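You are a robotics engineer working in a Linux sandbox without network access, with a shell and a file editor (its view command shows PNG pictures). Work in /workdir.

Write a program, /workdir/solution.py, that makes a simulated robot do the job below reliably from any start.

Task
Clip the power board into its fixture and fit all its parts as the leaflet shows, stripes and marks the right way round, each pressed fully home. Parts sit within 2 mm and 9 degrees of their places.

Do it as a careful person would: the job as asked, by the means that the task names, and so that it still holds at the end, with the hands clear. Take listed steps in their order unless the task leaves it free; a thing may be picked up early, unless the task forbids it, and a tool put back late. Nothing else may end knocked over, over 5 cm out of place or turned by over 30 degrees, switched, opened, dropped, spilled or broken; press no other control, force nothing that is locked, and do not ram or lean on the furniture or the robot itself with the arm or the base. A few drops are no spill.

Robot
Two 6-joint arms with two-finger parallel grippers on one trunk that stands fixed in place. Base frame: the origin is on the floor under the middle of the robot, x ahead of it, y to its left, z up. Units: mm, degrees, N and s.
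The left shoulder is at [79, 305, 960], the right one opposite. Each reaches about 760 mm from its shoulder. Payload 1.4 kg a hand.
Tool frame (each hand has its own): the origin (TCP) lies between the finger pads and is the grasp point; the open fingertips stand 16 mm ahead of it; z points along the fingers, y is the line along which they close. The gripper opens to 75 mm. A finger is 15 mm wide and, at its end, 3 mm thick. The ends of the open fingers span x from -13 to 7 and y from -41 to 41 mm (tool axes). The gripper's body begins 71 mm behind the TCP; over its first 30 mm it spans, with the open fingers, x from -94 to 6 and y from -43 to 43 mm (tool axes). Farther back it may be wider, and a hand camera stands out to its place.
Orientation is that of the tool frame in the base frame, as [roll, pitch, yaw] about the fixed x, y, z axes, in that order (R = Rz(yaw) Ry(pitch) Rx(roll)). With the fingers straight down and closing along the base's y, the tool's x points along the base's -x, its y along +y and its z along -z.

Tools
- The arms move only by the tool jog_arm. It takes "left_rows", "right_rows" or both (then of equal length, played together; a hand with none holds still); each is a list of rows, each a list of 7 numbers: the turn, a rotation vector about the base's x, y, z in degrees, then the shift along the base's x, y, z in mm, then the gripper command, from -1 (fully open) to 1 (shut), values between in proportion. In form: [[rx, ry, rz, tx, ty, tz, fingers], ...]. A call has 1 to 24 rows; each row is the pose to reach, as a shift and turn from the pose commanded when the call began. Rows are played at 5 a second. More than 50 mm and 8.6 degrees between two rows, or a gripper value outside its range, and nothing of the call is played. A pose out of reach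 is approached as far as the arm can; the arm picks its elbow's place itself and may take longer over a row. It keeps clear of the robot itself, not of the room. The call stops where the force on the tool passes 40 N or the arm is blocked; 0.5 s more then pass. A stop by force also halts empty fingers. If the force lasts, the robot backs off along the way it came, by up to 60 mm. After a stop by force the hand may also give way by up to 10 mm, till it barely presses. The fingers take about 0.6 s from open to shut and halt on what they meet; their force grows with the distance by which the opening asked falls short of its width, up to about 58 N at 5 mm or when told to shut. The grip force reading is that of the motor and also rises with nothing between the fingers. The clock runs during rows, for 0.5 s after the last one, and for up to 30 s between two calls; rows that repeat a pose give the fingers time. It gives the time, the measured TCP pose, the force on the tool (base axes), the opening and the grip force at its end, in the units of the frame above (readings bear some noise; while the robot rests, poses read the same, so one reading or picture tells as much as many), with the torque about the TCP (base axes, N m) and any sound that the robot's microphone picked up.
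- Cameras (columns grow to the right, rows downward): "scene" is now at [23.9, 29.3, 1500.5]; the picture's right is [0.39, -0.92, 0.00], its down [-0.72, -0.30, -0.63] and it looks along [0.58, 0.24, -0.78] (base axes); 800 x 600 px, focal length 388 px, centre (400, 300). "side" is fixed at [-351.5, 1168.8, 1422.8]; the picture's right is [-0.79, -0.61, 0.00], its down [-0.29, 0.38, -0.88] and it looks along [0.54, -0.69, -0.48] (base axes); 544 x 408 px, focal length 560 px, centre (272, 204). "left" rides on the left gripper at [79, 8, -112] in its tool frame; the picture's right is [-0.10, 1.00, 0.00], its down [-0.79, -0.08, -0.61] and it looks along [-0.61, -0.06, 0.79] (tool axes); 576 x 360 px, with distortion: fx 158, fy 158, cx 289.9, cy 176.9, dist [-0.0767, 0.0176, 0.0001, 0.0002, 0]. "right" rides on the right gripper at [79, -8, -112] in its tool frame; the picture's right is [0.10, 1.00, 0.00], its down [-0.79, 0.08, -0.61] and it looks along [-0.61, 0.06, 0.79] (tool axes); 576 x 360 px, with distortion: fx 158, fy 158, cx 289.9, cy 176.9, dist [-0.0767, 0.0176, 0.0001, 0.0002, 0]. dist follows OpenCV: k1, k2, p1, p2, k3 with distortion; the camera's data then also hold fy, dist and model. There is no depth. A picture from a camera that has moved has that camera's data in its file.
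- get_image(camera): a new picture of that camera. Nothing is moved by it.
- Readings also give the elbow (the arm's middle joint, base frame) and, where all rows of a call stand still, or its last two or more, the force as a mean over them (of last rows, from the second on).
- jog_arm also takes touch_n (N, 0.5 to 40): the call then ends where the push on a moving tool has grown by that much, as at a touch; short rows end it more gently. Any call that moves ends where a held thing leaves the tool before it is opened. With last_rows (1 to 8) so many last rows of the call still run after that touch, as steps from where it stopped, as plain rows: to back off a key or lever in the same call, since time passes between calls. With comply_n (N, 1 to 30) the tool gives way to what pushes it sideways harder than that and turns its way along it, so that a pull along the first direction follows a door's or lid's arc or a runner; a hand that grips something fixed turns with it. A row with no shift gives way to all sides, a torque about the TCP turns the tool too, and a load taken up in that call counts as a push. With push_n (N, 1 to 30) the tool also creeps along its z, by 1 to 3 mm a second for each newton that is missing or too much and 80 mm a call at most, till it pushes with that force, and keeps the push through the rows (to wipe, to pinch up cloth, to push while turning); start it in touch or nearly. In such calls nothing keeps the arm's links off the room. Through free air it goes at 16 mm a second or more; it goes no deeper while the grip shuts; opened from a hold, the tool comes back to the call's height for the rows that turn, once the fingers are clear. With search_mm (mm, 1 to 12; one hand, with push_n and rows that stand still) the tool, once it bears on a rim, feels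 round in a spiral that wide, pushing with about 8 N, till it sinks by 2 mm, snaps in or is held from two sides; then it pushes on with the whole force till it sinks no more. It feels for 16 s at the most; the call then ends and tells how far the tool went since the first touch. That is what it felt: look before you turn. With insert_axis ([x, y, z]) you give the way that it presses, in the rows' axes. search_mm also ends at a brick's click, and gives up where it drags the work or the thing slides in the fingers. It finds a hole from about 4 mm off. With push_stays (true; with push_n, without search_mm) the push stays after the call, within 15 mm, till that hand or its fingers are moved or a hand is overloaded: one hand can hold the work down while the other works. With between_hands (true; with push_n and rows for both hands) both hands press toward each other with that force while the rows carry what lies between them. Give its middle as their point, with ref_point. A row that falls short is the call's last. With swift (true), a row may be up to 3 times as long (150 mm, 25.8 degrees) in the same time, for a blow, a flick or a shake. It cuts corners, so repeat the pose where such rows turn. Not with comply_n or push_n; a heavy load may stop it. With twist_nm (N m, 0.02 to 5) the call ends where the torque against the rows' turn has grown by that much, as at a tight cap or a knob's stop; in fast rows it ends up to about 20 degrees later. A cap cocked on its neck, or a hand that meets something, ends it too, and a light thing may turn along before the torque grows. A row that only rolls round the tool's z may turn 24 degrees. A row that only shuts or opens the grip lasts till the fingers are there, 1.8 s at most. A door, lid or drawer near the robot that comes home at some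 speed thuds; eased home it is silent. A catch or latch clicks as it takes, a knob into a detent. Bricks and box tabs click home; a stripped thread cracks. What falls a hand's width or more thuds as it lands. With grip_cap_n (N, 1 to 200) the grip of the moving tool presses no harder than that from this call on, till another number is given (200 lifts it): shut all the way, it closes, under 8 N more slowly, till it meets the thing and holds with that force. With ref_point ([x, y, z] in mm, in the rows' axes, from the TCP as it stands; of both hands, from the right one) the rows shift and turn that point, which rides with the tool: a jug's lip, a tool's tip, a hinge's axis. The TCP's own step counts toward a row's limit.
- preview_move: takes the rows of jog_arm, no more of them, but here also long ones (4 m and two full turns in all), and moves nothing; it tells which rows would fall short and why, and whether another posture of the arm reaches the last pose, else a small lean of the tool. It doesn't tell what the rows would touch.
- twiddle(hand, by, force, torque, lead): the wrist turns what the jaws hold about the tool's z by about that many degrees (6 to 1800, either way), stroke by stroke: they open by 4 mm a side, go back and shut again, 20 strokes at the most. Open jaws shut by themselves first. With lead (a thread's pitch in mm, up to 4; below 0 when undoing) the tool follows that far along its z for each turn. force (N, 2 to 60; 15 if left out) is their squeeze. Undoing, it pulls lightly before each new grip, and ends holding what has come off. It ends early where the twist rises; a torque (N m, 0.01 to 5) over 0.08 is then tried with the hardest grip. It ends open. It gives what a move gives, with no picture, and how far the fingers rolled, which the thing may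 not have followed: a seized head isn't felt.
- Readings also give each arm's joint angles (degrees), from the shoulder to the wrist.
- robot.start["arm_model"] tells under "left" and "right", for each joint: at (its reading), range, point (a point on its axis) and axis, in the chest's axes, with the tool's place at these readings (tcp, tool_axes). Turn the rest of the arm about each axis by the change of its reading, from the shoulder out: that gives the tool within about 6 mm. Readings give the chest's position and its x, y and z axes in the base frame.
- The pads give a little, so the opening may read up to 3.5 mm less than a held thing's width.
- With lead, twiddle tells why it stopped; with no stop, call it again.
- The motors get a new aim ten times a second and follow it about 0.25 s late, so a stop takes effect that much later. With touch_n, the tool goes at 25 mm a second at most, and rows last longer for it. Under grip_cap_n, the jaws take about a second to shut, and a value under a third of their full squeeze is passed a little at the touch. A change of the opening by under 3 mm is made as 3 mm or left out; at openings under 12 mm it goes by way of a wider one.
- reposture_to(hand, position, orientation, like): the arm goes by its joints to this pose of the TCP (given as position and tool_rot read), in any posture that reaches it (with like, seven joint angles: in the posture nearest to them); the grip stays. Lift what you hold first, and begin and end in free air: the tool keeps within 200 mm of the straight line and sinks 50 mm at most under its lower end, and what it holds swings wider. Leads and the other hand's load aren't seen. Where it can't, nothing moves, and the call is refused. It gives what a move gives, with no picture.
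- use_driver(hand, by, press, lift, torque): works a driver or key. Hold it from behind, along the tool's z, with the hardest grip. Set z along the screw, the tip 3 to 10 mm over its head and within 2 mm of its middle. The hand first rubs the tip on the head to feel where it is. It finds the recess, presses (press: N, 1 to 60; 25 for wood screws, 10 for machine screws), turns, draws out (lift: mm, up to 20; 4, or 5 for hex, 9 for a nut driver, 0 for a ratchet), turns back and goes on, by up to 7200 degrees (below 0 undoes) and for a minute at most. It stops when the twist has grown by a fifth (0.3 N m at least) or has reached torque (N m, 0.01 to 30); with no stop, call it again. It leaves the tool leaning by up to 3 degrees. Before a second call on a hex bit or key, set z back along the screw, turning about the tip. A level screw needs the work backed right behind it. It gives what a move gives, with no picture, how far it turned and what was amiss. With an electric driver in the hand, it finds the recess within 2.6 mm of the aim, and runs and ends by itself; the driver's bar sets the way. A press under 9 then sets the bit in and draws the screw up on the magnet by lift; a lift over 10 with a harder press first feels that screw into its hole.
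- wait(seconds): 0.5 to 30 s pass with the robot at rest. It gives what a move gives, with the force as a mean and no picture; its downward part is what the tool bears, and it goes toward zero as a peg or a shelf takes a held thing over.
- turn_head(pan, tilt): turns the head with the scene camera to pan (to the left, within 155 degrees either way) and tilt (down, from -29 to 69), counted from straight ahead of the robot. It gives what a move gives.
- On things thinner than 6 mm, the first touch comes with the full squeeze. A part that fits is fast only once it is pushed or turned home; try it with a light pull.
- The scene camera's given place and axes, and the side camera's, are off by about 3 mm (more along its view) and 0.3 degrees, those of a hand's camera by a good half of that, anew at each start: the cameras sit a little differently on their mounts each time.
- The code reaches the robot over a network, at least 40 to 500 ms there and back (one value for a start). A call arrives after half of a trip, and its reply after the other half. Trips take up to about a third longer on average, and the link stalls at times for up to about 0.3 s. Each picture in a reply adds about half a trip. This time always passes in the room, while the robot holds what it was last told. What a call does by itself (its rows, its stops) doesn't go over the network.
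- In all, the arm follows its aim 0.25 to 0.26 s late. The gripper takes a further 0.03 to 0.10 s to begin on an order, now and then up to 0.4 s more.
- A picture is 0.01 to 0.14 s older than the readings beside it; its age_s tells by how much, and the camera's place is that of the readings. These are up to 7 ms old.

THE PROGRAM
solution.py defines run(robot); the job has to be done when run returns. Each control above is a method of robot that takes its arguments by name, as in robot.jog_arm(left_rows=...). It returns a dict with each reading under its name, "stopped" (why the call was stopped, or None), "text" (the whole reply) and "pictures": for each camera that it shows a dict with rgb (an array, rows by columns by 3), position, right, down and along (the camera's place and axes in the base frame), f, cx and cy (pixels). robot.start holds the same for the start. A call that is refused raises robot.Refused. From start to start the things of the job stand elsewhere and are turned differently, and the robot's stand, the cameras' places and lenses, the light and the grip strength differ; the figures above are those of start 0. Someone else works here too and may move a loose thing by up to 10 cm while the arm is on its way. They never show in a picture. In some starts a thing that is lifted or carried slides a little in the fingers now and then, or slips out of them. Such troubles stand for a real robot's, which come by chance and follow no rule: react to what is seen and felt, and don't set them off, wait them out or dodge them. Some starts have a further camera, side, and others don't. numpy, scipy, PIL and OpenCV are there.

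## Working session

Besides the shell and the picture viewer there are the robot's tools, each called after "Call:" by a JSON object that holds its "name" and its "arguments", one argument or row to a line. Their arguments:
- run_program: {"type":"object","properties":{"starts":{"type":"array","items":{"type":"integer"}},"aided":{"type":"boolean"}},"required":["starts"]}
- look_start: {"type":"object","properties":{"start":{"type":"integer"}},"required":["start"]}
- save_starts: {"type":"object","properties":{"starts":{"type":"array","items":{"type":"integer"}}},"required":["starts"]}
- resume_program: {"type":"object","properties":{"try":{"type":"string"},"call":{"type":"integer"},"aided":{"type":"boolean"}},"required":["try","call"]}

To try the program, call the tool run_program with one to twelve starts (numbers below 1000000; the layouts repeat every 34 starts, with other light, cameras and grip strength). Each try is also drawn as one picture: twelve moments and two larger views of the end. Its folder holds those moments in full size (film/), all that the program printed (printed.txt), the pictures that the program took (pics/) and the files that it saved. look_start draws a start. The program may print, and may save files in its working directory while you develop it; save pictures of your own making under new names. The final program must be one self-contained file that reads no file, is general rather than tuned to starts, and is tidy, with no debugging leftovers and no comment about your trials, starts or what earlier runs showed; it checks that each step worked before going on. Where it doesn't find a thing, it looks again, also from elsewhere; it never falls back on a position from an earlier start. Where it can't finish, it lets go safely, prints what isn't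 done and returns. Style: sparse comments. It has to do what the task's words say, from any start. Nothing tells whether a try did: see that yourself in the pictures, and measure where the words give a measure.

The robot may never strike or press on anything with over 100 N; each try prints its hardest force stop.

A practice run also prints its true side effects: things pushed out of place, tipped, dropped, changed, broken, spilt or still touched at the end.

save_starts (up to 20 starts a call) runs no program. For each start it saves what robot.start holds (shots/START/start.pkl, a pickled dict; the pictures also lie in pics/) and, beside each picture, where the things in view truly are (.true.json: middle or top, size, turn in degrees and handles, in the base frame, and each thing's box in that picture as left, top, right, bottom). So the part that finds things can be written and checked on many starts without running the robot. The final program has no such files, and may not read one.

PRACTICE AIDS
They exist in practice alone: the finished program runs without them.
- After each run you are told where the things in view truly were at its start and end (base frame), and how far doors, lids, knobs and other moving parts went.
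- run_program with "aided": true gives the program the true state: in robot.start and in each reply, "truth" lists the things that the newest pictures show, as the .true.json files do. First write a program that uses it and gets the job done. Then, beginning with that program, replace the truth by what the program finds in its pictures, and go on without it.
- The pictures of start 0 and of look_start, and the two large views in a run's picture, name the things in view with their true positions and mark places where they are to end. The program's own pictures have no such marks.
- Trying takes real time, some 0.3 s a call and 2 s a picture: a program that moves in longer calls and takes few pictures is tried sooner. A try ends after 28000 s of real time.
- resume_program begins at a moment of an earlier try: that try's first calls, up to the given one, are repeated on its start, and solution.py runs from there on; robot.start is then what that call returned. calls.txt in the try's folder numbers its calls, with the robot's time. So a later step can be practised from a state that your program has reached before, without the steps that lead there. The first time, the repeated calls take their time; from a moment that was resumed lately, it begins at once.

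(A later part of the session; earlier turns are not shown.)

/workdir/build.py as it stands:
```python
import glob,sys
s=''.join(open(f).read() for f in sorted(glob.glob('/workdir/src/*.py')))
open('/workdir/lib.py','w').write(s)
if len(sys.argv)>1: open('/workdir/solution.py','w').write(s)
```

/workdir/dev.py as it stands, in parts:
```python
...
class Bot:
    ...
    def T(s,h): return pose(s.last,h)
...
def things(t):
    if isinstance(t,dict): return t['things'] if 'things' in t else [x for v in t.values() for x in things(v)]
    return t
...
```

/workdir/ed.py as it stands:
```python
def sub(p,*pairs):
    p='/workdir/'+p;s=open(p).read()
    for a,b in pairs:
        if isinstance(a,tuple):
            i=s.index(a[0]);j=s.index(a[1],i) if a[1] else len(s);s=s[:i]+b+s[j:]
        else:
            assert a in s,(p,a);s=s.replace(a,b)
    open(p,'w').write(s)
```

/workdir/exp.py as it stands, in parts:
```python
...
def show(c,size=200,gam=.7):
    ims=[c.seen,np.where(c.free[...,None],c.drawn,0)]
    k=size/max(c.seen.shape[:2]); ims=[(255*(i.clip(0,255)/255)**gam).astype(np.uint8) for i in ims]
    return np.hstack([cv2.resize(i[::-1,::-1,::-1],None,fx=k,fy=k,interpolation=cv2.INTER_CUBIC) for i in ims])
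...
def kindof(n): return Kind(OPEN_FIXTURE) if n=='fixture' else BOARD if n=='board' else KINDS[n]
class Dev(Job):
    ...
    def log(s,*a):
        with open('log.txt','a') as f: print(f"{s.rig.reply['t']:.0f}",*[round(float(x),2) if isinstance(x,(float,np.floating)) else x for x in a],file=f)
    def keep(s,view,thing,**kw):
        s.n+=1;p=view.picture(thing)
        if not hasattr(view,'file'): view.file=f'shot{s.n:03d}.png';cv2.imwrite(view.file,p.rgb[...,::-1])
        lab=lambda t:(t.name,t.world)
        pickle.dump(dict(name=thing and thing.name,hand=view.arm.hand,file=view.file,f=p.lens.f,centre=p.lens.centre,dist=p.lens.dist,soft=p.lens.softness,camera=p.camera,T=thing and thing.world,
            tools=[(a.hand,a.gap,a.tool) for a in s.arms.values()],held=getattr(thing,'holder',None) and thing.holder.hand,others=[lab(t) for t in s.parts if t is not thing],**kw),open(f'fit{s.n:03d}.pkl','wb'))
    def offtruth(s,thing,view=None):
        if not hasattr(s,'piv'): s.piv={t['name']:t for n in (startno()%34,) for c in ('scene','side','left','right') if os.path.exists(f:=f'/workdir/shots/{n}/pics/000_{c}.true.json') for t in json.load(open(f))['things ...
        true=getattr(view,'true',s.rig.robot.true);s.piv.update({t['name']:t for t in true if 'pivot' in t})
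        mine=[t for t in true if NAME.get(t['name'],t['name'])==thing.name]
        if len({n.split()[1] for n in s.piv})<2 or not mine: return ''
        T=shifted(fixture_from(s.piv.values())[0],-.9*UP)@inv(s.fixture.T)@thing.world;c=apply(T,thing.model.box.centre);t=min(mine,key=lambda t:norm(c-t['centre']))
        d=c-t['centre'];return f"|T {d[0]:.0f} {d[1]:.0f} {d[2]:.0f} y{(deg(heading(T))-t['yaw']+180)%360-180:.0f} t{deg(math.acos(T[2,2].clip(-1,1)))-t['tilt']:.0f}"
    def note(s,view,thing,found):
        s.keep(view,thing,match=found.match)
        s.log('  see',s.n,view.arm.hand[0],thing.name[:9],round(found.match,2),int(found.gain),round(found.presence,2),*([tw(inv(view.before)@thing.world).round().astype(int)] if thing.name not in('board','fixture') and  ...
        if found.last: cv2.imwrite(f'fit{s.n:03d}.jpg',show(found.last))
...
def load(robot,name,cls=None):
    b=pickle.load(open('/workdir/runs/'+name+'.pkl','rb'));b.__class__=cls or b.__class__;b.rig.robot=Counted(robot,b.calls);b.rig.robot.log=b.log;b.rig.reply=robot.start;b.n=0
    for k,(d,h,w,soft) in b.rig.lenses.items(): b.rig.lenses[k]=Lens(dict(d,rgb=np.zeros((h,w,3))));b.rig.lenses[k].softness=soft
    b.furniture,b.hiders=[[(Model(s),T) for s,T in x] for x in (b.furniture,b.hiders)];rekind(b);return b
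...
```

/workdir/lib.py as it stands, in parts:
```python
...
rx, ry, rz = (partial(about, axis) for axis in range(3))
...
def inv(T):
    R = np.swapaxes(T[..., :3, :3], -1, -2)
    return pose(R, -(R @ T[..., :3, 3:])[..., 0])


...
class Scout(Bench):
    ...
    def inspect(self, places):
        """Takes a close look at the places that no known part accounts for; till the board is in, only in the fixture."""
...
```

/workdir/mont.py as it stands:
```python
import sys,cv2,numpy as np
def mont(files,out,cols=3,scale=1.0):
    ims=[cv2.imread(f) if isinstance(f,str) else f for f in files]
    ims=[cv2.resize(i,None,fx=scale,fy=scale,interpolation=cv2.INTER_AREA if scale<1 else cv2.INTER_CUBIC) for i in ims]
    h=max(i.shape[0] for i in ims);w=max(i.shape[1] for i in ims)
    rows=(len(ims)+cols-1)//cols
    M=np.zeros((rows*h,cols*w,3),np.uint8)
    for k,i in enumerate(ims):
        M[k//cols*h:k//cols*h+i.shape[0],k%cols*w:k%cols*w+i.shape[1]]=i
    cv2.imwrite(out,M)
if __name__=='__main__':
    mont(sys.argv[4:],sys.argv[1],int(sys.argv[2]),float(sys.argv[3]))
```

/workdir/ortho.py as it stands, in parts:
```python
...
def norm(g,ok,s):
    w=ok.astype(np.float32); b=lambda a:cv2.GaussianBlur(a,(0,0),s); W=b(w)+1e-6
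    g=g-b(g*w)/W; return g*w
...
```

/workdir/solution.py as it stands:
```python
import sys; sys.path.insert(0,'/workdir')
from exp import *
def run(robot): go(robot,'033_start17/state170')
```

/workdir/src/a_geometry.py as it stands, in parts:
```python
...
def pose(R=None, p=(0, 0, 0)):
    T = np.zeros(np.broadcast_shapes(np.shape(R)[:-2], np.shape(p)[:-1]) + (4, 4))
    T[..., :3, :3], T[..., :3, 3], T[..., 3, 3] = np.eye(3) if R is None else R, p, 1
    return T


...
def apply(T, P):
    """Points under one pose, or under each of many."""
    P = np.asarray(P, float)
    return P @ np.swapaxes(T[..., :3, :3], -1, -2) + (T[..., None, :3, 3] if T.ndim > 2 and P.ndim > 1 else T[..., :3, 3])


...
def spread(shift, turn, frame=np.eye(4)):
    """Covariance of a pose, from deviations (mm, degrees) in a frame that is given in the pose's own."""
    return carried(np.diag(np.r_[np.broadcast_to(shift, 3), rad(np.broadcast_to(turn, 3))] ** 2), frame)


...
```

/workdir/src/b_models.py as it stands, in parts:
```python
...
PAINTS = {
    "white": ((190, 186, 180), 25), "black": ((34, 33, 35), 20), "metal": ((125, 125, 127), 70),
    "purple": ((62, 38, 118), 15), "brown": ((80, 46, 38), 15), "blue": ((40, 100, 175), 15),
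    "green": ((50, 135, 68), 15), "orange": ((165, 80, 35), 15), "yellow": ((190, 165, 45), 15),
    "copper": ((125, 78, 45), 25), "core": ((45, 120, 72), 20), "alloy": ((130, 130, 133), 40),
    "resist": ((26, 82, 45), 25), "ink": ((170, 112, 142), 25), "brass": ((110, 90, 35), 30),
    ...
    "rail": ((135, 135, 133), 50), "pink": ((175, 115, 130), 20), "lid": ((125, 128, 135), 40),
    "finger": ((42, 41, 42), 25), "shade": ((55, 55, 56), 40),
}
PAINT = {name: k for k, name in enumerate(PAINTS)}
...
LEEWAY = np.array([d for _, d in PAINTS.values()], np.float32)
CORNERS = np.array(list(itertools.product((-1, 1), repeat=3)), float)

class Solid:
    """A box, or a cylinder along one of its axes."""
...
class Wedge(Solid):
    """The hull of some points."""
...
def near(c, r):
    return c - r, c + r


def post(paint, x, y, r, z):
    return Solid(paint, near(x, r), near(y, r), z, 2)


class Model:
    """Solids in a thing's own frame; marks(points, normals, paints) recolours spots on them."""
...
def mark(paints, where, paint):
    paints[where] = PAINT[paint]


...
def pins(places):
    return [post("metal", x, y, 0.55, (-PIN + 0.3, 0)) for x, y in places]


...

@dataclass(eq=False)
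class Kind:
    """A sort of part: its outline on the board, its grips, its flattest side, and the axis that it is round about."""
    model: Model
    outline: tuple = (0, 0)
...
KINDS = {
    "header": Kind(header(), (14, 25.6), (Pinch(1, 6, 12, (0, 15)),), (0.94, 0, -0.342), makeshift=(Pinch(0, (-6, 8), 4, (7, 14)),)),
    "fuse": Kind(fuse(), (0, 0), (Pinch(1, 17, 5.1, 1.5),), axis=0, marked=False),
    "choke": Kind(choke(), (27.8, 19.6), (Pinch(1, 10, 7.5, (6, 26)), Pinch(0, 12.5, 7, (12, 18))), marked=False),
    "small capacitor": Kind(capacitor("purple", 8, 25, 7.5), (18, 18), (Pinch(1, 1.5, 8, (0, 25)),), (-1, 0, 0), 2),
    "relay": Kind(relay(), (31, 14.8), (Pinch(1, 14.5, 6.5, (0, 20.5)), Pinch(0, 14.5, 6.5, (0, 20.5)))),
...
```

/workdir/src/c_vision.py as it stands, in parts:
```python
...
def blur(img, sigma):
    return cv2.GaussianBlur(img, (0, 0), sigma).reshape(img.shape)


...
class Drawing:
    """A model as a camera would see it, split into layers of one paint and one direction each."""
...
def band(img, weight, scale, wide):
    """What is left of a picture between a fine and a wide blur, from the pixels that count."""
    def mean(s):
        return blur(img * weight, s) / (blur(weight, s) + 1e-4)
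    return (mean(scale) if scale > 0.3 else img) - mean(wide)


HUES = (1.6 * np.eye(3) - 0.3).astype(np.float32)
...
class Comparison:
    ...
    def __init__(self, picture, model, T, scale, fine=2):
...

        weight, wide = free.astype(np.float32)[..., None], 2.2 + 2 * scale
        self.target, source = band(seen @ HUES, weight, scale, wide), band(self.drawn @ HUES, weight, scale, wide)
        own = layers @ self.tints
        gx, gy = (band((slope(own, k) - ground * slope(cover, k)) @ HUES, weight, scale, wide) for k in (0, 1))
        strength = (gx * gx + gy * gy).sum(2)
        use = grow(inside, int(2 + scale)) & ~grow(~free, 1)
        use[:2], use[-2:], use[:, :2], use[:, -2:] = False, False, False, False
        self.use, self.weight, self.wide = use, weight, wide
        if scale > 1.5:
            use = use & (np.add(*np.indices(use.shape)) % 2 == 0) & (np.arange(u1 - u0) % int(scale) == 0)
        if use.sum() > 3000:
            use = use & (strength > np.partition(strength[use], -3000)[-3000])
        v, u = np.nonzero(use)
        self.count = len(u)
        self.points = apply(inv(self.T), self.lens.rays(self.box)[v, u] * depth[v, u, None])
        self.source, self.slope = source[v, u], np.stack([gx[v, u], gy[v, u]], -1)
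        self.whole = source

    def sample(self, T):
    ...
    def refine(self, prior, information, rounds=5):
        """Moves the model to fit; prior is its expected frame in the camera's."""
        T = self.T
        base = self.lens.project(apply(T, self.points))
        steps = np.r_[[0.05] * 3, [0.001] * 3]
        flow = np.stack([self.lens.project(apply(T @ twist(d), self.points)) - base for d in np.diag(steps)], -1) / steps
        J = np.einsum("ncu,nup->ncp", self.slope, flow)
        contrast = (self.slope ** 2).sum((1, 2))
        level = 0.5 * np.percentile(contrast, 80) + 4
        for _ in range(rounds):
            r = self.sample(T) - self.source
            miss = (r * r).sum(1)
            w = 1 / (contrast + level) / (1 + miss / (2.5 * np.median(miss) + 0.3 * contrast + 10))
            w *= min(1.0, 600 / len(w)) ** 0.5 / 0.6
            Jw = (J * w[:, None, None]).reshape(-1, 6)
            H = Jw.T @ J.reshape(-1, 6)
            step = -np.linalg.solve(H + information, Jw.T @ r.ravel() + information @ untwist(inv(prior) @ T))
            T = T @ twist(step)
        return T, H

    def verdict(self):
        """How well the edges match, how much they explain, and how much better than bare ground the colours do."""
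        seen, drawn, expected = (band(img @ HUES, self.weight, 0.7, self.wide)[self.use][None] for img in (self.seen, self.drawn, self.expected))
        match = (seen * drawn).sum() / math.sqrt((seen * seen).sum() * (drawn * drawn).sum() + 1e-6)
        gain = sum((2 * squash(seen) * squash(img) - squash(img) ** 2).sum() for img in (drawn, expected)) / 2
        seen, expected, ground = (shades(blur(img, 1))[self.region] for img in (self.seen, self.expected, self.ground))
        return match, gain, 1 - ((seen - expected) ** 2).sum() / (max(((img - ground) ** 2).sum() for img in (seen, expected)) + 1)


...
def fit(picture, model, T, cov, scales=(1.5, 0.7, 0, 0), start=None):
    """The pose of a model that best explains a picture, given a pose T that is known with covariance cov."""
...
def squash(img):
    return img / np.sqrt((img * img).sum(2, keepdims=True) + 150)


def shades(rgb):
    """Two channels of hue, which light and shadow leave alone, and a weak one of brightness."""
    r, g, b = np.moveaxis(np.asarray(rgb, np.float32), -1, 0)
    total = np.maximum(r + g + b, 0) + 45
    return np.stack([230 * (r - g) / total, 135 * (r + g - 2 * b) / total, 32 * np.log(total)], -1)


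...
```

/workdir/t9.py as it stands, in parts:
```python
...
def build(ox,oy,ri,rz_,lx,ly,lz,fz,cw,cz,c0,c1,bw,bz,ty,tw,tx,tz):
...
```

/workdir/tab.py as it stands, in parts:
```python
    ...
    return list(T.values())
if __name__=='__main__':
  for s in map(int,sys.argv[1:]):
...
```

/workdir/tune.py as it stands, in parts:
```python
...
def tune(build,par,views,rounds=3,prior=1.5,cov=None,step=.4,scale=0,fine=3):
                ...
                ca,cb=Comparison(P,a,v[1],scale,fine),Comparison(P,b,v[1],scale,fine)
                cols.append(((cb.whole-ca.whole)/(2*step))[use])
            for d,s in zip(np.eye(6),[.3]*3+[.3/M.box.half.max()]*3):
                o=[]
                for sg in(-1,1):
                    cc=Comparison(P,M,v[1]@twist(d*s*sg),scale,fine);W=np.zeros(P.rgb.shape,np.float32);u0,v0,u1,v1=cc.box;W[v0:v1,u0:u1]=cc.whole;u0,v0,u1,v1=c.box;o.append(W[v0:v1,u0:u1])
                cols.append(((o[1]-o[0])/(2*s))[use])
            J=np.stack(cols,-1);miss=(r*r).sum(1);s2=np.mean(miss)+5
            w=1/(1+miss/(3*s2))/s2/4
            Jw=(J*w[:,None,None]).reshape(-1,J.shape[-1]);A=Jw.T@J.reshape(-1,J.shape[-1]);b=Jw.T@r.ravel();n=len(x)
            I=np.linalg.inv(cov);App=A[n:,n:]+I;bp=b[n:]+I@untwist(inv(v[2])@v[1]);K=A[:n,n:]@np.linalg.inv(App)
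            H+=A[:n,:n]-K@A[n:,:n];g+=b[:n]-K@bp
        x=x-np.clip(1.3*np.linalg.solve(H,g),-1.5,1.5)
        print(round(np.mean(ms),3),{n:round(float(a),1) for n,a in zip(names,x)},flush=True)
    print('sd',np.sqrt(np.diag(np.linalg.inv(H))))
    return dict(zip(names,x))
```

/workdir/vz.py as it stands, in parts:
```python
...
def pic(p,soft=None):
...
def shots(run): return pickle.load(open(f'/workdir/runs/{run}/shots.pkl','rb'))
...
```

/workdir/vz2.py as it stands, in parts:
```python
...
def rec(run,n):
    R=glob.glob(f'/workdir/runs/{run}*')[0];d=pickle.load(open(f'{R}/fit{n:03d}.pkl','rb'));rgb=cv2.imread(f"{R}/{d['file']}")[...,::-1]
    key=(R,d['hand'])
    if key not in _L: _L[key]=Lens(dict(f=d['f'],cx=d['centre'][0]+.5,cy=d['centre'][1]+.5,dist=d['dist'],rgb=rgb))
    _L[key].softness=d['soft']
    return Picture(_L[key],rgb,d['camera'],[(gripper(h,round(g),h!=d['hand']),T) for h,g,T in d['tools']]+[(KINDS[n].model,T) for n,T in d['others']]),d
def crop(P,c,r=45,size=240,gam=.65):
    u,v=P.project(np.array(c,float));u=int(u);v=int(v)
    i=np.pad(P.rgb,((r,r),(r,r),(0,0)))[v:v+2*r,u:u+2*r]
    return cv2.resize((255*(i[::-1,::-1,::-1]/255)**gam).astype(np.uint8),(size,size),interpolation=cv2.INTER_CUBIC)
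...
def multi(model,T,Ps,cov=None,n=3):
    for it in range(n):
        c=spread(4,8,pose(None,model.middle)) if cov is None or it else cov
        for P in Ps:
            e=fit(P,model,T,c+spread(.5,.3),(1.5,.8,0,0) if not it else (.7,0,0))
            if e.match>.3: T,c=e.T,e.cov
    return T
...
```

View /workdir/v/a.png

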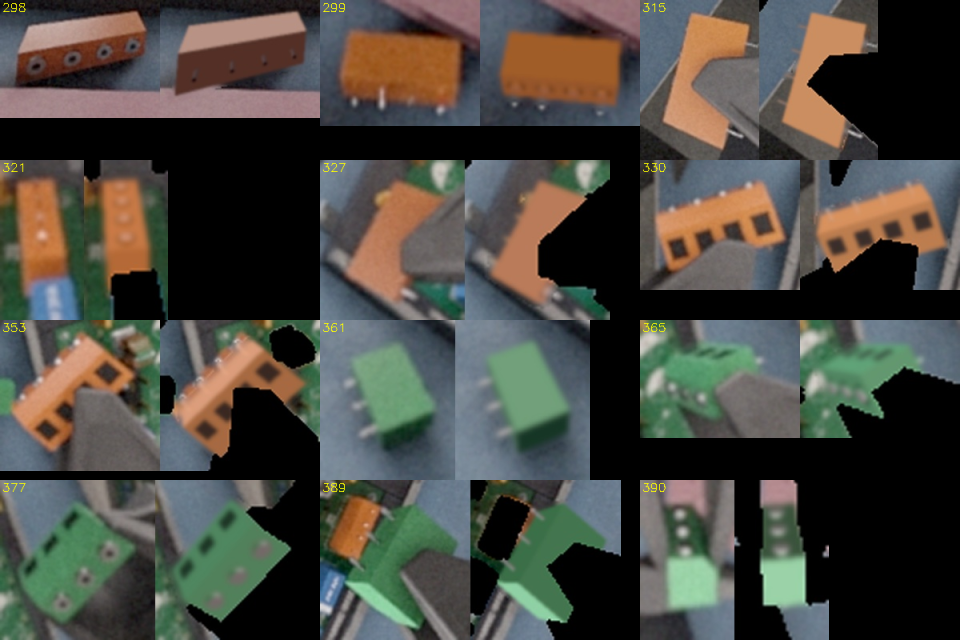

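```bash
cd /workdir && rm -f v/* && cat > cr.py <<'E'
from vz2 import *
def best(run,name,count=8,size=250,cols=4,ns=None):
    R=glob.glob(f'runs/{run}*')[0];out=[];seen=set()
    for f in sorted(glob.glob(R+'/fit*.pkl')):
        d=pickle.load(open(f,'rb'));n=int(f.split('fit')[-1][:-4])
        if (n in ns if ns else d['name'] and name in d['name']) and d['file'] not in seen:
            seen.add(d['file']);m=kindof(d['name']).model if d['name'] else LUMP.model;c=apply(d['T'],m.box.centre) if d['name'] else d['place'];out.append((apply(inv(d['camera']),c)[2],n,c,norm(m.box.half)))
    ims=[]
    for far,n,c,r in (out if ns else sorted(out,key=lambda o:o[0])[:count]):
        i=crop(rec(run,n)[0],c,int(158*r*1.1/far),size,.75);cv2.putText(i,f'{n}',(2,12),0,.45,(0,255,255),1);ims.append(i)
    return ims
if __name__=='__main__':
    a=sys.argv[2:]
    if a[0].isdigit(): mont(best(sys.argv[1],'',ns=list(map(int,a))),'v/a.png',4,1)
    else: mont([i for n in a[:-1] for i in best(sys.argv[1],n,int(a[-1]),200)],'v/a.png',5,1)
E
python cr.py 035 298 299 303 330 334 341 353 377
```

```text
(no output)
```

View /workdir/v/a.png

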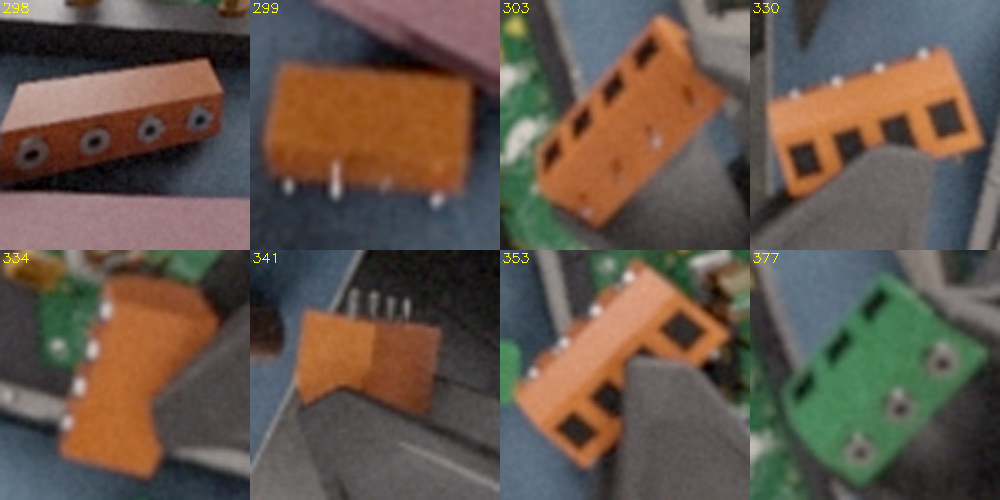

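```bash
cd /workdir && rm -f v/* && cat > t42.py <<'E'
from cr import *
import vz
ims=best('035','small',8,165)+best('035','choke',7,165)+best('035','relay',3,165)
for run in ('006_start22','006_start25','006_start14'):
    for p in vz.shots(run):
        if p.get('truth') and 'dist' in p:
            P=vz.pic(p)
            for t in things(p['truth']):
                if t['name'] in('large capacitor','cartridge fuse'):
                    c=apply(inv(P.camera),t['centre'])
                    if 40<c[2]<150 and abs(c[0])<c[2] and abs(c[1])<.8*c[2]: ims.append(crop(P,t['centre'],int(158*45/c[2]),165,.75))
print(len(ims));mont(ims[:30],'v/a.png',6,1)
E
python t42.py
```

```text
Traceback (most recent call last):
  File "/workdir/t42.py", line 5, in <module>
    for p in vz.shots(run):
             ~~~~~~~~^^^^^
  File "/workdir/vz.py", line 19, in shots
    def shots(run): return pickle.load(open(f'/workdir/runs/{run}/shots.pkl','rb'))
                                       ~~~~^^^^^^^^^^^^^^^^^^^^^^^^^^^^^^^^^^^^^^^
FileNotFoundError: [Errno 2] No such file or directory: '/workdir/runs/006_start22/shots.pkl'
```

View /workdir/v/a.png

```text
The path /workdir/v/a.png does not exist. Please provide a valid path.
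```

```bash
cd /workdir && ls runs/*/shots.pkl; cat > t42.py <<'E'
from cr import *
ims=best('035','small',8,165)+best('035','choke',7,165)+best('035','relay',3,165)
print(len(ims));mont(ims[:30],'v/a.png',6,1)
E
python t42.py
```

```text
runs/007_start22/shots.pkl
18
```

View /workdir/v/a.png

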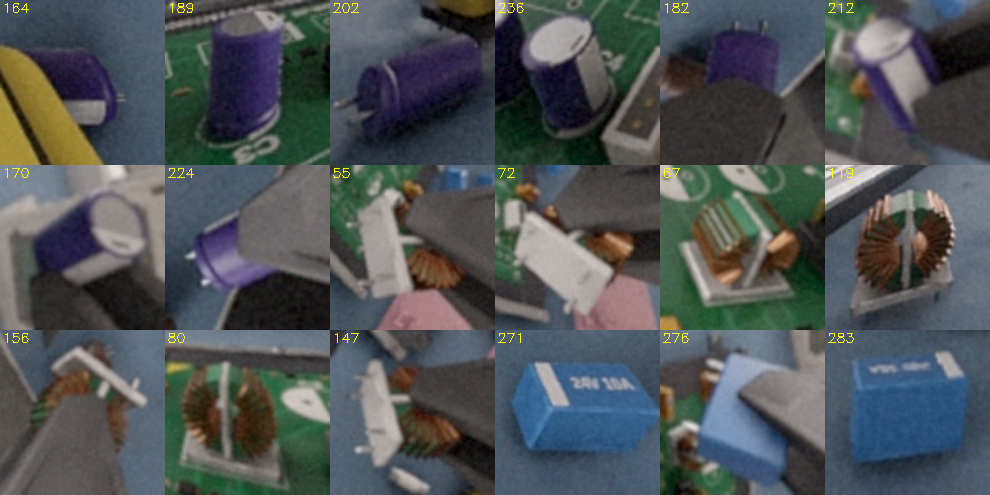

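```bash
cd /workdir && cat > e1.py <<'E'
from ed import sub
sub('src/b_models.py',
 ('''"shade": ((55, 55, 56), 40),
''','''"shade": ((55, 55, 56), 40), "chrome": ((85, 90, 98), 50),
    "steel": ((135, 135, 136), 20), "hollow": ((66, 64, 60), 20),
'''),
 ('''CORNERS = ''','''GLITTER = np.array([{"copper": 0.92, "chrome": 4}.get(name, 0) for name in PAINTS], np.float32)
CORNERS = '''))
sub('src/c_vision.py',
 ('''        self.use, self.weight, self.wide = use, weight, wide
''','''        self.use, self.weight, self.wide = use, weight, wide
        self.trust = use * (1 - np.minimum((layers @ GLITTER[drawing.groups]) ** 2, 0.87))
'''),
 ('''        self.whole = source
''','''        self.whole, self.shares = source, self.trust[v, u]
'''),
 ('w = 1 / (contrast + level)','w = self.shares / (contrast + level)'),
 (('        seen, drawn, expected = (band','\n\n@dataclass\nclass Estimate'),'''        seen, drawn, expected = (band(img @ HUES, self.weight, 0.7, self.wide) for img in (self.seen, self.drawn, self.expected))
        ab, aa, bb = (((a * b).sum(2) * self.trust).sum() for a, b in ((seen, drawn), (seen, seen), (drawn, drawn)))
        self.gains = self.trust * sum((2 * squash(seen) * squash(img) - squash(img) ** 2).sum(2) for img in (drawn, expected)) / 2
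        seen, expected, ground = (shades(blur(img, 1)) for img in (self.seen, self.expected, self.ground))
        miss, *bare = ((((a - b) ** 2).sum(2) * self.trust)[self.region].sum() for a, b in ((seen, expected), (seen, ground), (expected, ground)))
        return ab / math.sqrt(aa * bb + 1e-6), self.gains.sum(), 1 - (miss + 1) / (max(bare) + 1)
'''))
sub('tune.py',("w=1/(1+miss/(3*s2))/s2/4","w=c.trust[use]/(1+miss/(3*s2))/s2/4"))
sub('exp.py',("s.keep(view,thing,match=found.match)","s.keep(view,thing,match=found.match,off=s.offtruth(thing,view))"))
E
python e1.py; python build.py; cat > tn.py <<'E'
from vz2 import *
from tune import tune
import re,inspect
def views(runs,name,most=16,fix=None):
    out=[]
    for run in runs:
        seen=set()
        for l in open(glob.glob(f'runs/{run}*')[0]+'/log.txt'):
            m=re.search(r'see (\d+) . '+name[:9]+r'.*\|T (\S+) (\S+) (\S+) y(\S+) t(\S+)',l)
            if not m: continue
            n=int(m[1]);e=np.array(m.groups()[1:],float);P,d=rec(run,n);T=d['T']
            if d['file'] in seen or norm(e[:3])>8: continue
            if not KINDS[name].marked: e[3]=(e[3]+90)%180-90
            if name=='fuse': e[4]=0
            if abs(e[3])>160 and fix is not None: T=T@fix
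            elif abs(e[3:]).max()>7: continue
            seen.add(d['file']);out.append((apply(inv(P.camera)@T,KINDS[name].model.middle)[2],[P,T,T]))
    return [v for _,v in sorted(out,key=lambda o:o[0])[:most]]
def go(build,V,rounds=4,out='a'):
    par={k:v.default for k,v in inspect.signature(build).parameters.items()};print(len(V),'views')
    M=build(**par);par=tune(build,par,V,rounds,1.5,spread(1.5,2,pose(None,M.middle)),scale=.5);M=build(**par)
    es=[fit(v[0],M,v[1],spread(1,1),(0,0)) for v in V];print([(round(float(e.match),2),int(e.gain)) for e in es])
    acc={}
    for v,e in zip(V,es):
        c=e.last
        if not c: continue
        d=Drawing(c.lens,M,c.T,c.box);w=d.layers.sum((0,1));f=e.T[2,:3][c.groups%6//2]*(1-2*(c.groups%2))
        for g,t,a,f in zip(c.groups,c.tints,w,f):
            if a>6: acc.setdefault(list(PAINTS)[g//6],[]).append(t/(.68+.32*f))
    for k,a in acc.items(): print(k,len(a),np.median(a,0).round(),np.std(np.mean(a,1)).round(),PAINTS[k][0])
    mont([show(e.last,160) for e in es[:9] if e.last],f'v/{out}.png',3,1)
E
cat > t43.py <<'E'
from tn import *
def term(cz=12.5,ci=2.5,h=18.,sr=2.9,sh=18.7,sy=.5,rr=1.2,ew=2.8,ez=6.,eh=3.2):
    ways=4;xs = 10.0 * (np.arange(ways) - (ways - 1) / 2)
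    def marks(P, N, paints):
        off = np.abs(P[:, :1] - xs).min(1)
        mark(paints, (N[:, 2] > 0.9) & (np.hypot(off, P[:, 1]-sy) < rr), "black")
        mark(paints, (N[:, 1] < -0.9) & (off < ew) & (np.abs(P[:, 2] - ez) < eh), "black")
    body=Wedge('orange',[(s*5*ways,y,z) for s in(-1,1) for y,z in((-7,0),(-7,cz),(-7+ci,h),(7,h),(7,0))])
    return Model([body] + [post("steel", x, sy, sr, (17, sh)) for x in xs] + pins([(x, 0) for x in xs]), marks)
def head(w=6.,l=12.,h=15.,ow=4.4,ol=10.4,lx=8.,ly=4.,l0=7.,l1=14.):
    def marks(P, N, paints):
        mark(paints, (N[:, 2] > 0.9) & (np.abs(P[:, 0]) < ow) & (np.abs(P[:, 1]) < ol), "hollow")
    return Model([Solid("white", w, l, (0, h)), Solid("white", (w, lx), ly, (l0, l1))] + pins([(0, -6), (0, 6)]), marks)
def cap(r=8.,h=25.,lr=6.8,seg=3.6,sw=4.1,z0=0.,tr=7.3):
    def marks(P, N, paints):
        top = N[:, 2] > 0.9
        mark(paints, top & (np.hypot(P[:, 0], P[:, 1]) < lr), "lid")
        mark(paints, top & (P[:, 0] < -seg)& (np.hypot(P[:, 0], P[:, 1]) < lr), "white")
        mark(paints, (P[:, 0] < -seg) & (np.abs(P[:,1])<sw) & (N[:, 2] >- 0.5), "white")
    return Model([post('purple', 0, 0, r, (z0, h-.8)),post('purple', 0, 0, tr, (z0+1, h))] + pins([(-3.75, 0), (3.75, 0)]), marks)
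def chk(bw=13.,bd=9.,bh=2.5,r1=12.5,t1=5.5,r2=11.,t2=7.3,cz=15.,dw=.7,dt=7.8,dh=28.,core=3.6,hole=3.):
    def marks(P, N, paints):
        ring = paints == PAINT["copper"]
        r = np.hypot(P[:, 0], P[:, 2] - cz)
        mark(paints, ring & (np.abs(P[:, 0]) < core/10 * r), "core")
        mark(paints, ring & (r < hole), "black")
    return Model([Solid("white", bw, bd, (0, bh)), Solid("copper", r1, t1, near(cz, r1), 1),Solid("copper", r2, t2, near(cz, r2), 1),
                  Solid("white", dw, dt, (2, dh))] + pins(itertools.product((-9, 9), (-6, 6))), marks)
c=pose(None,(0,0,9));k=sys.argv[1]
if k=='a': go(term,views(['035'],'four-way terminal',16,c@pose(ry(math.pi))@inv(c)),3,k)
if k=='b': go(head,views(['035','033'],'header',14),3,k)
if k=='c': go(cap,views(['035'],'small capacitor',18),3,k)
if k=='d': go(chk,views(['035'],'choke',18),3,k)
E
rm -f v/*; (python t43.py a; python t43.py b) > o1.txt & (python t43.py c;python t43.py d) > o2.txt; wait; cat o1.txt o2.txt | awk '/views/{n=0} {n++; if(n!=2&&n!=3)print}'
```

```text
16 views
14 views
18 views
18 viewsTraceback (most recent call last):
  File "/workdir/t43.py", line 30, in <module>
    if k=='a': go(term,views(['035'],'four-way terminal',16,c@pose(ry(math.pi))@inv(c)),3,k)
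               ~~^^^^^^^^^^^^^^^^^^^^^^^^^^^^^^^^^^^^^^^^^^^^^^^^^^^^^^^^^^^^^^^^^^^^^^^^^^^
  File "/workdir/tn.py", line 21, in go
    M=build(**par);par=tune(build,par,V,rounds,1.5,spread(1.5,2,pose(None,M.middle)),scale=.5);M=build(**par)
                       ~~~~^^^^^^^^^^^^^^^^^^^^^^^^^^^^^^^^^^^^^^^^^^^^^^^^^^^^^^^^^^^^^^^^^^^
  File "/workdir/tune.py", line 15, in tune
    P=v[0];e=fit(P,M,v[2],cov,(scale,scale),start=v[1]);v[1]=e.T;ms.append(e.match)
             ~~~^^^^^^^^^^^^^^^^^^^^^^^^^^^^^^^^^^^^^^^
  File "/workdir/lib.py", line 907, in fit
    comparison = Comparison(picture, model, result.T, scale, 1 if scale > 1 else 2)
  File "/workdir/lib.py", line 847, in __init__
    self.trust = use * (1 - np.minimum((layers @ GLITTER[drawing.groups]) ** 2, 0.87))
                                                 ~~~~~~~^^^^^^^^^^^^^^^^
IndexError: index 44 is out of bounds for axis 0 with size 26
Traceback (most recent call last):
  File "/workdir/t43.py", line 32, in <module>
    if k=='c': go(cap,views(['035'],'small capacitor',18),3,k)
               ~~^^^^^^^^^^^^^^^^^^^^^^^^^^^^^^^^^^^^^^^^^^^^^
  File "/workdir/tn.py", line 21, in go
    M=build(**par);par=tune(build,par,V,rounds,1.5,spread(1.5,2,pose(None,M.middle)),scale=.5);M=build(**par)
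                       ~~~~^^^^^^^^^^^^^^^^^^^^^^^^^^^^^^^^^^^^^^^^^^^^^^^^^^^^^^^^^^^^^^^^^^^
  File "/workdir/tune.py", line 15, in tune
    P=v[0];e=fit(P,M,v[2],cov,(scale,scale),start=v[1]);v[1]=e.T;ms.append(e.match)
             ~~~^^^^^^^^^^^^^^^^^^^^^^^^^^^^^^^^^^^^^^^
  File "/workdir/lib.py", line 907, in fit
    comparison = Comparison(picture, model, result.T, scale, 1 if scale > 1 else 2)
  File "/workdir/lib.py", line 847, in __init__
    self.trust = use * (1 - np.minimum((layers @ GLITTER[drawing.groups]) ** 2, 0.87))
                                                 ~~~~~~~^^^^^^^^^^^^^^^^
IndexError: index 124 is out of bounds for axis 0 with size 26
Traceback (most recent call last):
  File "/workdir/t43.py", line 31, in <module>
    if k=='b': go(head,views(['035','033'],'header',14),3,k)
               ~~^^^^^^^^^^^^^^^^^^^^^^^^^^^^^^^^^^^^^^^^^^^
  File "/workdir/tn.py", line 21, in go
    M=build(**par);par=tune(build,par,V,rounds,1.5,spread(1.5,2,pose(None,M.middle)),scale=.5);M=build(**par)
                       ~~~~^^^^^^^^^^^^^^^^^^^^^^^^^^^^^^^^^^^^^^^^^^^^^^^^^^^^^^^^^^^^^^^^^^^
  File "/workdir/tune.py", line 26, in tune
    cc=Comparison(P,M,v[1]@twist(d*s*sg),scale,fine);W=np.zeros(P.rgb.shape,np.float32);u0,v0,u1,v1=cc.box;W[v0:v1,u0:u1]=cc.whole;u0,v0,u1,v1=c.box;o.append(W[v0:v1,u0:u1])
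  File "/workdir/lib.py", line 847, in __init__
    self.trust = use * (1 - np.minimum((layers @ GLITTER[drawing.groups]) ** 2, 0.87))
                                                 ~~~~~~~^^^^^^^^^^^^^^^^
IndexError: index 154 is out of bounds for axis 0 with size 26
Traceback (most recent call last):
  File "/workdir/t43.py", line 33, in <module>
    if k=='d': go(chk,views(['035'],'choke',18),3,k)
               ~~^^^^^^^^^^^^^^^^^^^^^^^^^^^^^^^^^^^
  File "/workdir/tn.py", line 21, in go
    M=build(**par);par=tune(build,par,V,rounds,1.5,spread(1.5,2,pose(None,M.middle)),scale=.5);M=build(**par)
                       ~~~~^^^^^^^^^^^^^^^^^^^^^^^^^^^^^^^^^^^^^^^^^^^^^^^^^^^^^^^^^^^^^^^^^^^
  File "/workdir/tune.py", line 15, in tune
    P=v[0];e=fit(P,M,v[2],cov,(scale,scale),start=v[1]);v[1]=e.T;ms.append(e.match)
             ~~~^^^^^^^^^^^^^^^^^^^^^^^^^^^^^^^^^^^^^^^
  File "/workdir/lib.py", line 907, in fit
    comparison = Comparison(picture, model, result.T, scale, 1 if scale > 1 else 2)
  File "/workdir/lib.py", line 847, in __init__
    self.trust = use * (1 - np.minimum((layers @ GLITTER[drawing.groups]) ** 2, 0.87))
                                                 ~~~~~~~^^^^^^^^^^^^^^^^
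IndexError: index 54 is out of bounds for axis 0 with size 26
```

```bash
cd /workdir && sed -i 's/GLITTER\[drawing.groups\]/GLITTER[drawing.groups \/\/ 6]/' src/c_vision.py && python build.py && export OMP_NUM_THREADS=1 OPENBLAS_NUM_THREADS=1; (python t43.py a; python t43.py b) > o1.txt 2>&1 & (python t43.py c;python t43.py d) > o2.txt 2>&1; wait; cat o1.txt o2.txt | awk '/views/{n=0} {n++; if(n!=2&&n!=3)print}' | tail -50
```

```text
16 views
0.893 {'cz': 13.4, 'ci': 3.7, 'h': 18.8, 'sr': 2.5, 'sh': 20.0, 'sy': 2.2, 'rr': 1.0, 'ew': 2.9, 'ez': 7.0, 'eh': 3.5}
sd [0.11 0.06 0.04 0.05 0.08 0.07 0.11 0.03 0.06 0.03]
[(0.9, 692), (0.92, 827), (0.91, 1009), (0.9, 818), (0.93, 381), (0.84, 197), (0.87, 331), (0.89, 299), (0.82, 126), (0.89, 117), (0.86, 101), (0.88, 101), (0.93, 110), (0.9, 112), (0.83, 195), (0.93, 159)]
metal 21 [117.  92.  95.] 90.0 (125, 125, 127)
orange 37 [155.  82.  44.] 53.0 (165, 80, 35)
steel 18 [139. 121. 121.] 57.0 (135, 135, 136)
black 6 [42. 20. 16.] 33.0 (34, 33, 35)
14 views
0.901 {'w': 5.8, 'l': 12.0, 'h': 14.9, 'ow': 4.0, 'ol': 10.1, 'lx': 6.4, 'ly': 4.2, 'l0': 7.6, 'l1': 15.8}
sd [0.04 0.04 0.05 0.19 0.16 0.53 0.38 1.5  0.16]
[(0.93, 380), (0.93, 366), (0.92, 197), (0.97, 243), (0.98, 105), (0.58, -24), (0.79, -5), (0.83, 148), (0.83, 108), (0.96, 334), (0.95, 224), (0.9, 198), (0.9, 183), (0.89, 144)]
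white 31 [128. 120. 118.] 66.0 (190, 186, 180)
metal 11 [158. 153. 150.] 89.0 (125, 125, 127)
hollow 6 [63. 55. 49.] 18.0 (66, 64, 60)
18 views
0.84 {'r': 7.8, 'h': 24.0, 'lr': 6.6, 'seg': 4.6, 'sw': 3.9, 'z0': 0.6, 'tr': 7.7}
sd [0.04 0.16 0.07 0.15 0.03 0.15 0.08]
[(0.72, 142), (0.75, 44), (0.83, 250), (0.88, 228), (0.79, 93), (0.82, 74), (0.9, 241), (0.83, 96), (0.95, 297), (0.77, 88), (0.65, 35), (0.7, 76), (0.96, 125), (0.93, 135), (0.93, 129), (0.88, 144), (0.82, 106), (0.91, 140)]
white 55 [134. 132. 129.] 62.0 (190, 186, 180)
purple 71 [33. 23. 59.] 33.0 (62, 38, 118)
lid 17 [ 96. 107.  89.] 47.0 (125, 128, 135)
metal 3 [238. 233. 245.] 123.0 (125, 125, 127)
18 views
0.846 {'bw': 12.7, 'bd': 8.9, 'bh': 3.1, 'r1': 12.8, 't1': 6.5, 'r2': 12.3, 't2': 7.2, 'cz': 15.0, 'dw': 1.0, 'dt': 7.6, 'dh': 27.6, 'core': 4.1, 'hole': 4.1}
sd [0.03 0.04 0.05 0.04 0.09 0.12 0.06 0.07 0.04 0.07 0.1  0.06 0.18]
[(0.9, 422), (0.91, 461), (0.63, 141), (0.93, 174), (0.59, 134), (0.91, 374), (0.88, 187), (0.8, 75), (0.83, 152), (0.93, 421), (0.96, 190), (0.93, 237), (0.9, 91), (0.9, 221), (0.87, 353), (0.89, 308), (0.9, 268), (0.62, 31)]
white 49 [190. 175. 169.] 78.0 (190, 186, 180)
black 15 [23. 22. 25.] 28.0 (34, 33, 35)
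metal 32 [158. 141. 140.] 88.0 (125, 125, 127)
copper 57 [70. 51. 32.] 74.0 (125, 78, 45)
core 31 [33. 68. 46.] 47.0 (45, 120, 72)
```

```bash
cd /workdir && export OMP_NUM_THREADS=1 OPENBLAS_NUM_THREADS=1; python - <<'E'
from ed import sub
sub('t43.py',('cz=12.5,ci=2.5,h=18.,sr=2.9,sh=18.7,sy=.5,rr=1.2,ew=2.8,ez=6.,eh=3.2','cz=13.,ci=4.,h=18.5,sr=2.6,sh=19.5,sy=2.2,rr=1.1,ew=2.9,ez=7.,eh=3.5,d=7.,py=0.'),
 ('((-7,0),(-7,cz),(-7+ci,h),(7,h),(7,0))','((-d,0),(-d,cz),(-d+ci,h),(d,h),(d,0))'),('pins([(x, 0) for x in xs])','pins([(x, py) for x in xs])'),
 ("c=pose(None,(0,0,9))",'''def fus(r=5.1,b=9.5,cr=5.15):
    def marks(P,N,paints): mark(paints,np.abs(P[:,0])>b+3,'chrome')
    return Model([Solid('white',b,r,r,0),Solid('alloy',19,r-.1,r-.1,0)],marks)
c=pose(None,(0,0,9))'''),("if k=='d'","if k=='e':\n    V=views(['035'],'fuse');P,d=rec('035',21);T=V[0][1];T=pose(rz(rad(95)),T[:3,3]);V=[[p,*[multi(fus(),T,[p],spread(4,4),2)]*2] for p in(P,V[0][0])];go(fus,V,3,k)\nif k=='d'"))
E
python t43.py a > o1.txt 2>&1 & python t43.py e > o2.txt 2>&1; wait; cat o1.txt o2.txt | awk '/views/{n=0} {n++; if(n!=2&&n!=3)print}' | tail -50; python - <<'E'
import cv2,numpy as np
ims=[cv2.imread(f'/workdir/v/{k}.png')[:h] for k,h in (('a',160),('b',320),('c',320),('e',160))];w=max(i.shape[1] for i in ims)
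cv2.imwrite('/workdir/v/z.png',np.vstack([np.pad(i,((0,0),(0,w-i.shape[1]),(0,0))) for i in ims]))
E
```

```text
16 views
0.867 {'cz': 13.4, 'ci': 3.7, 'h': 18.9, 'sr': 2.5, 'sh': 20.1, 'sy': 2.2, 'rr': 1.0, 'ew': 2.9, 'ez': 7.0, 'eh': 3.5, 'd': 7.0, 'py': 0.1}
sd [0.11 0.08 0.04 0.05 0.08 0.07 0.11 0.03 0.06 0.03 0.03 0.08]
[(0.91, 706), (0.92, 828), (0.91, 1013), (0.91, 822), (0.93, 382), (0.84, 197), (0.87, 334), (0.89, 295), (0.82, 126), (0.56, 8), (0.84, 85), (0.88, 97), (0.92, 115), (0.9, 112), (0.82, 197), (0.93, 160)]
metal 21 [115.  93.  92.] 92.0 (125, 125, 127)
orange 35 [159.  83.  55.] 52.0 (165, 80, 35)
steel 19 [139. 126. 127.] 56.0 (135, 135, 136)
black 5 [32. 17.  9.] 21.0 (34, 33, 35)
2 views
0.732 {'r': 4.9, 'b': 10.0, 'cr': 5.2}
sd [0.09 0.33 1.5 ]
[(0.88, 75), (0.53, 158)]
white 5 [ 97.  93. 108.] 54.0 (190, 186, 180)
alloy 4 [ 85.  87. 100.] 43.0 (130, 130, 133)
chrome 6 [ 81.  89. 105.] 39.0 (85, 90, 98)
```

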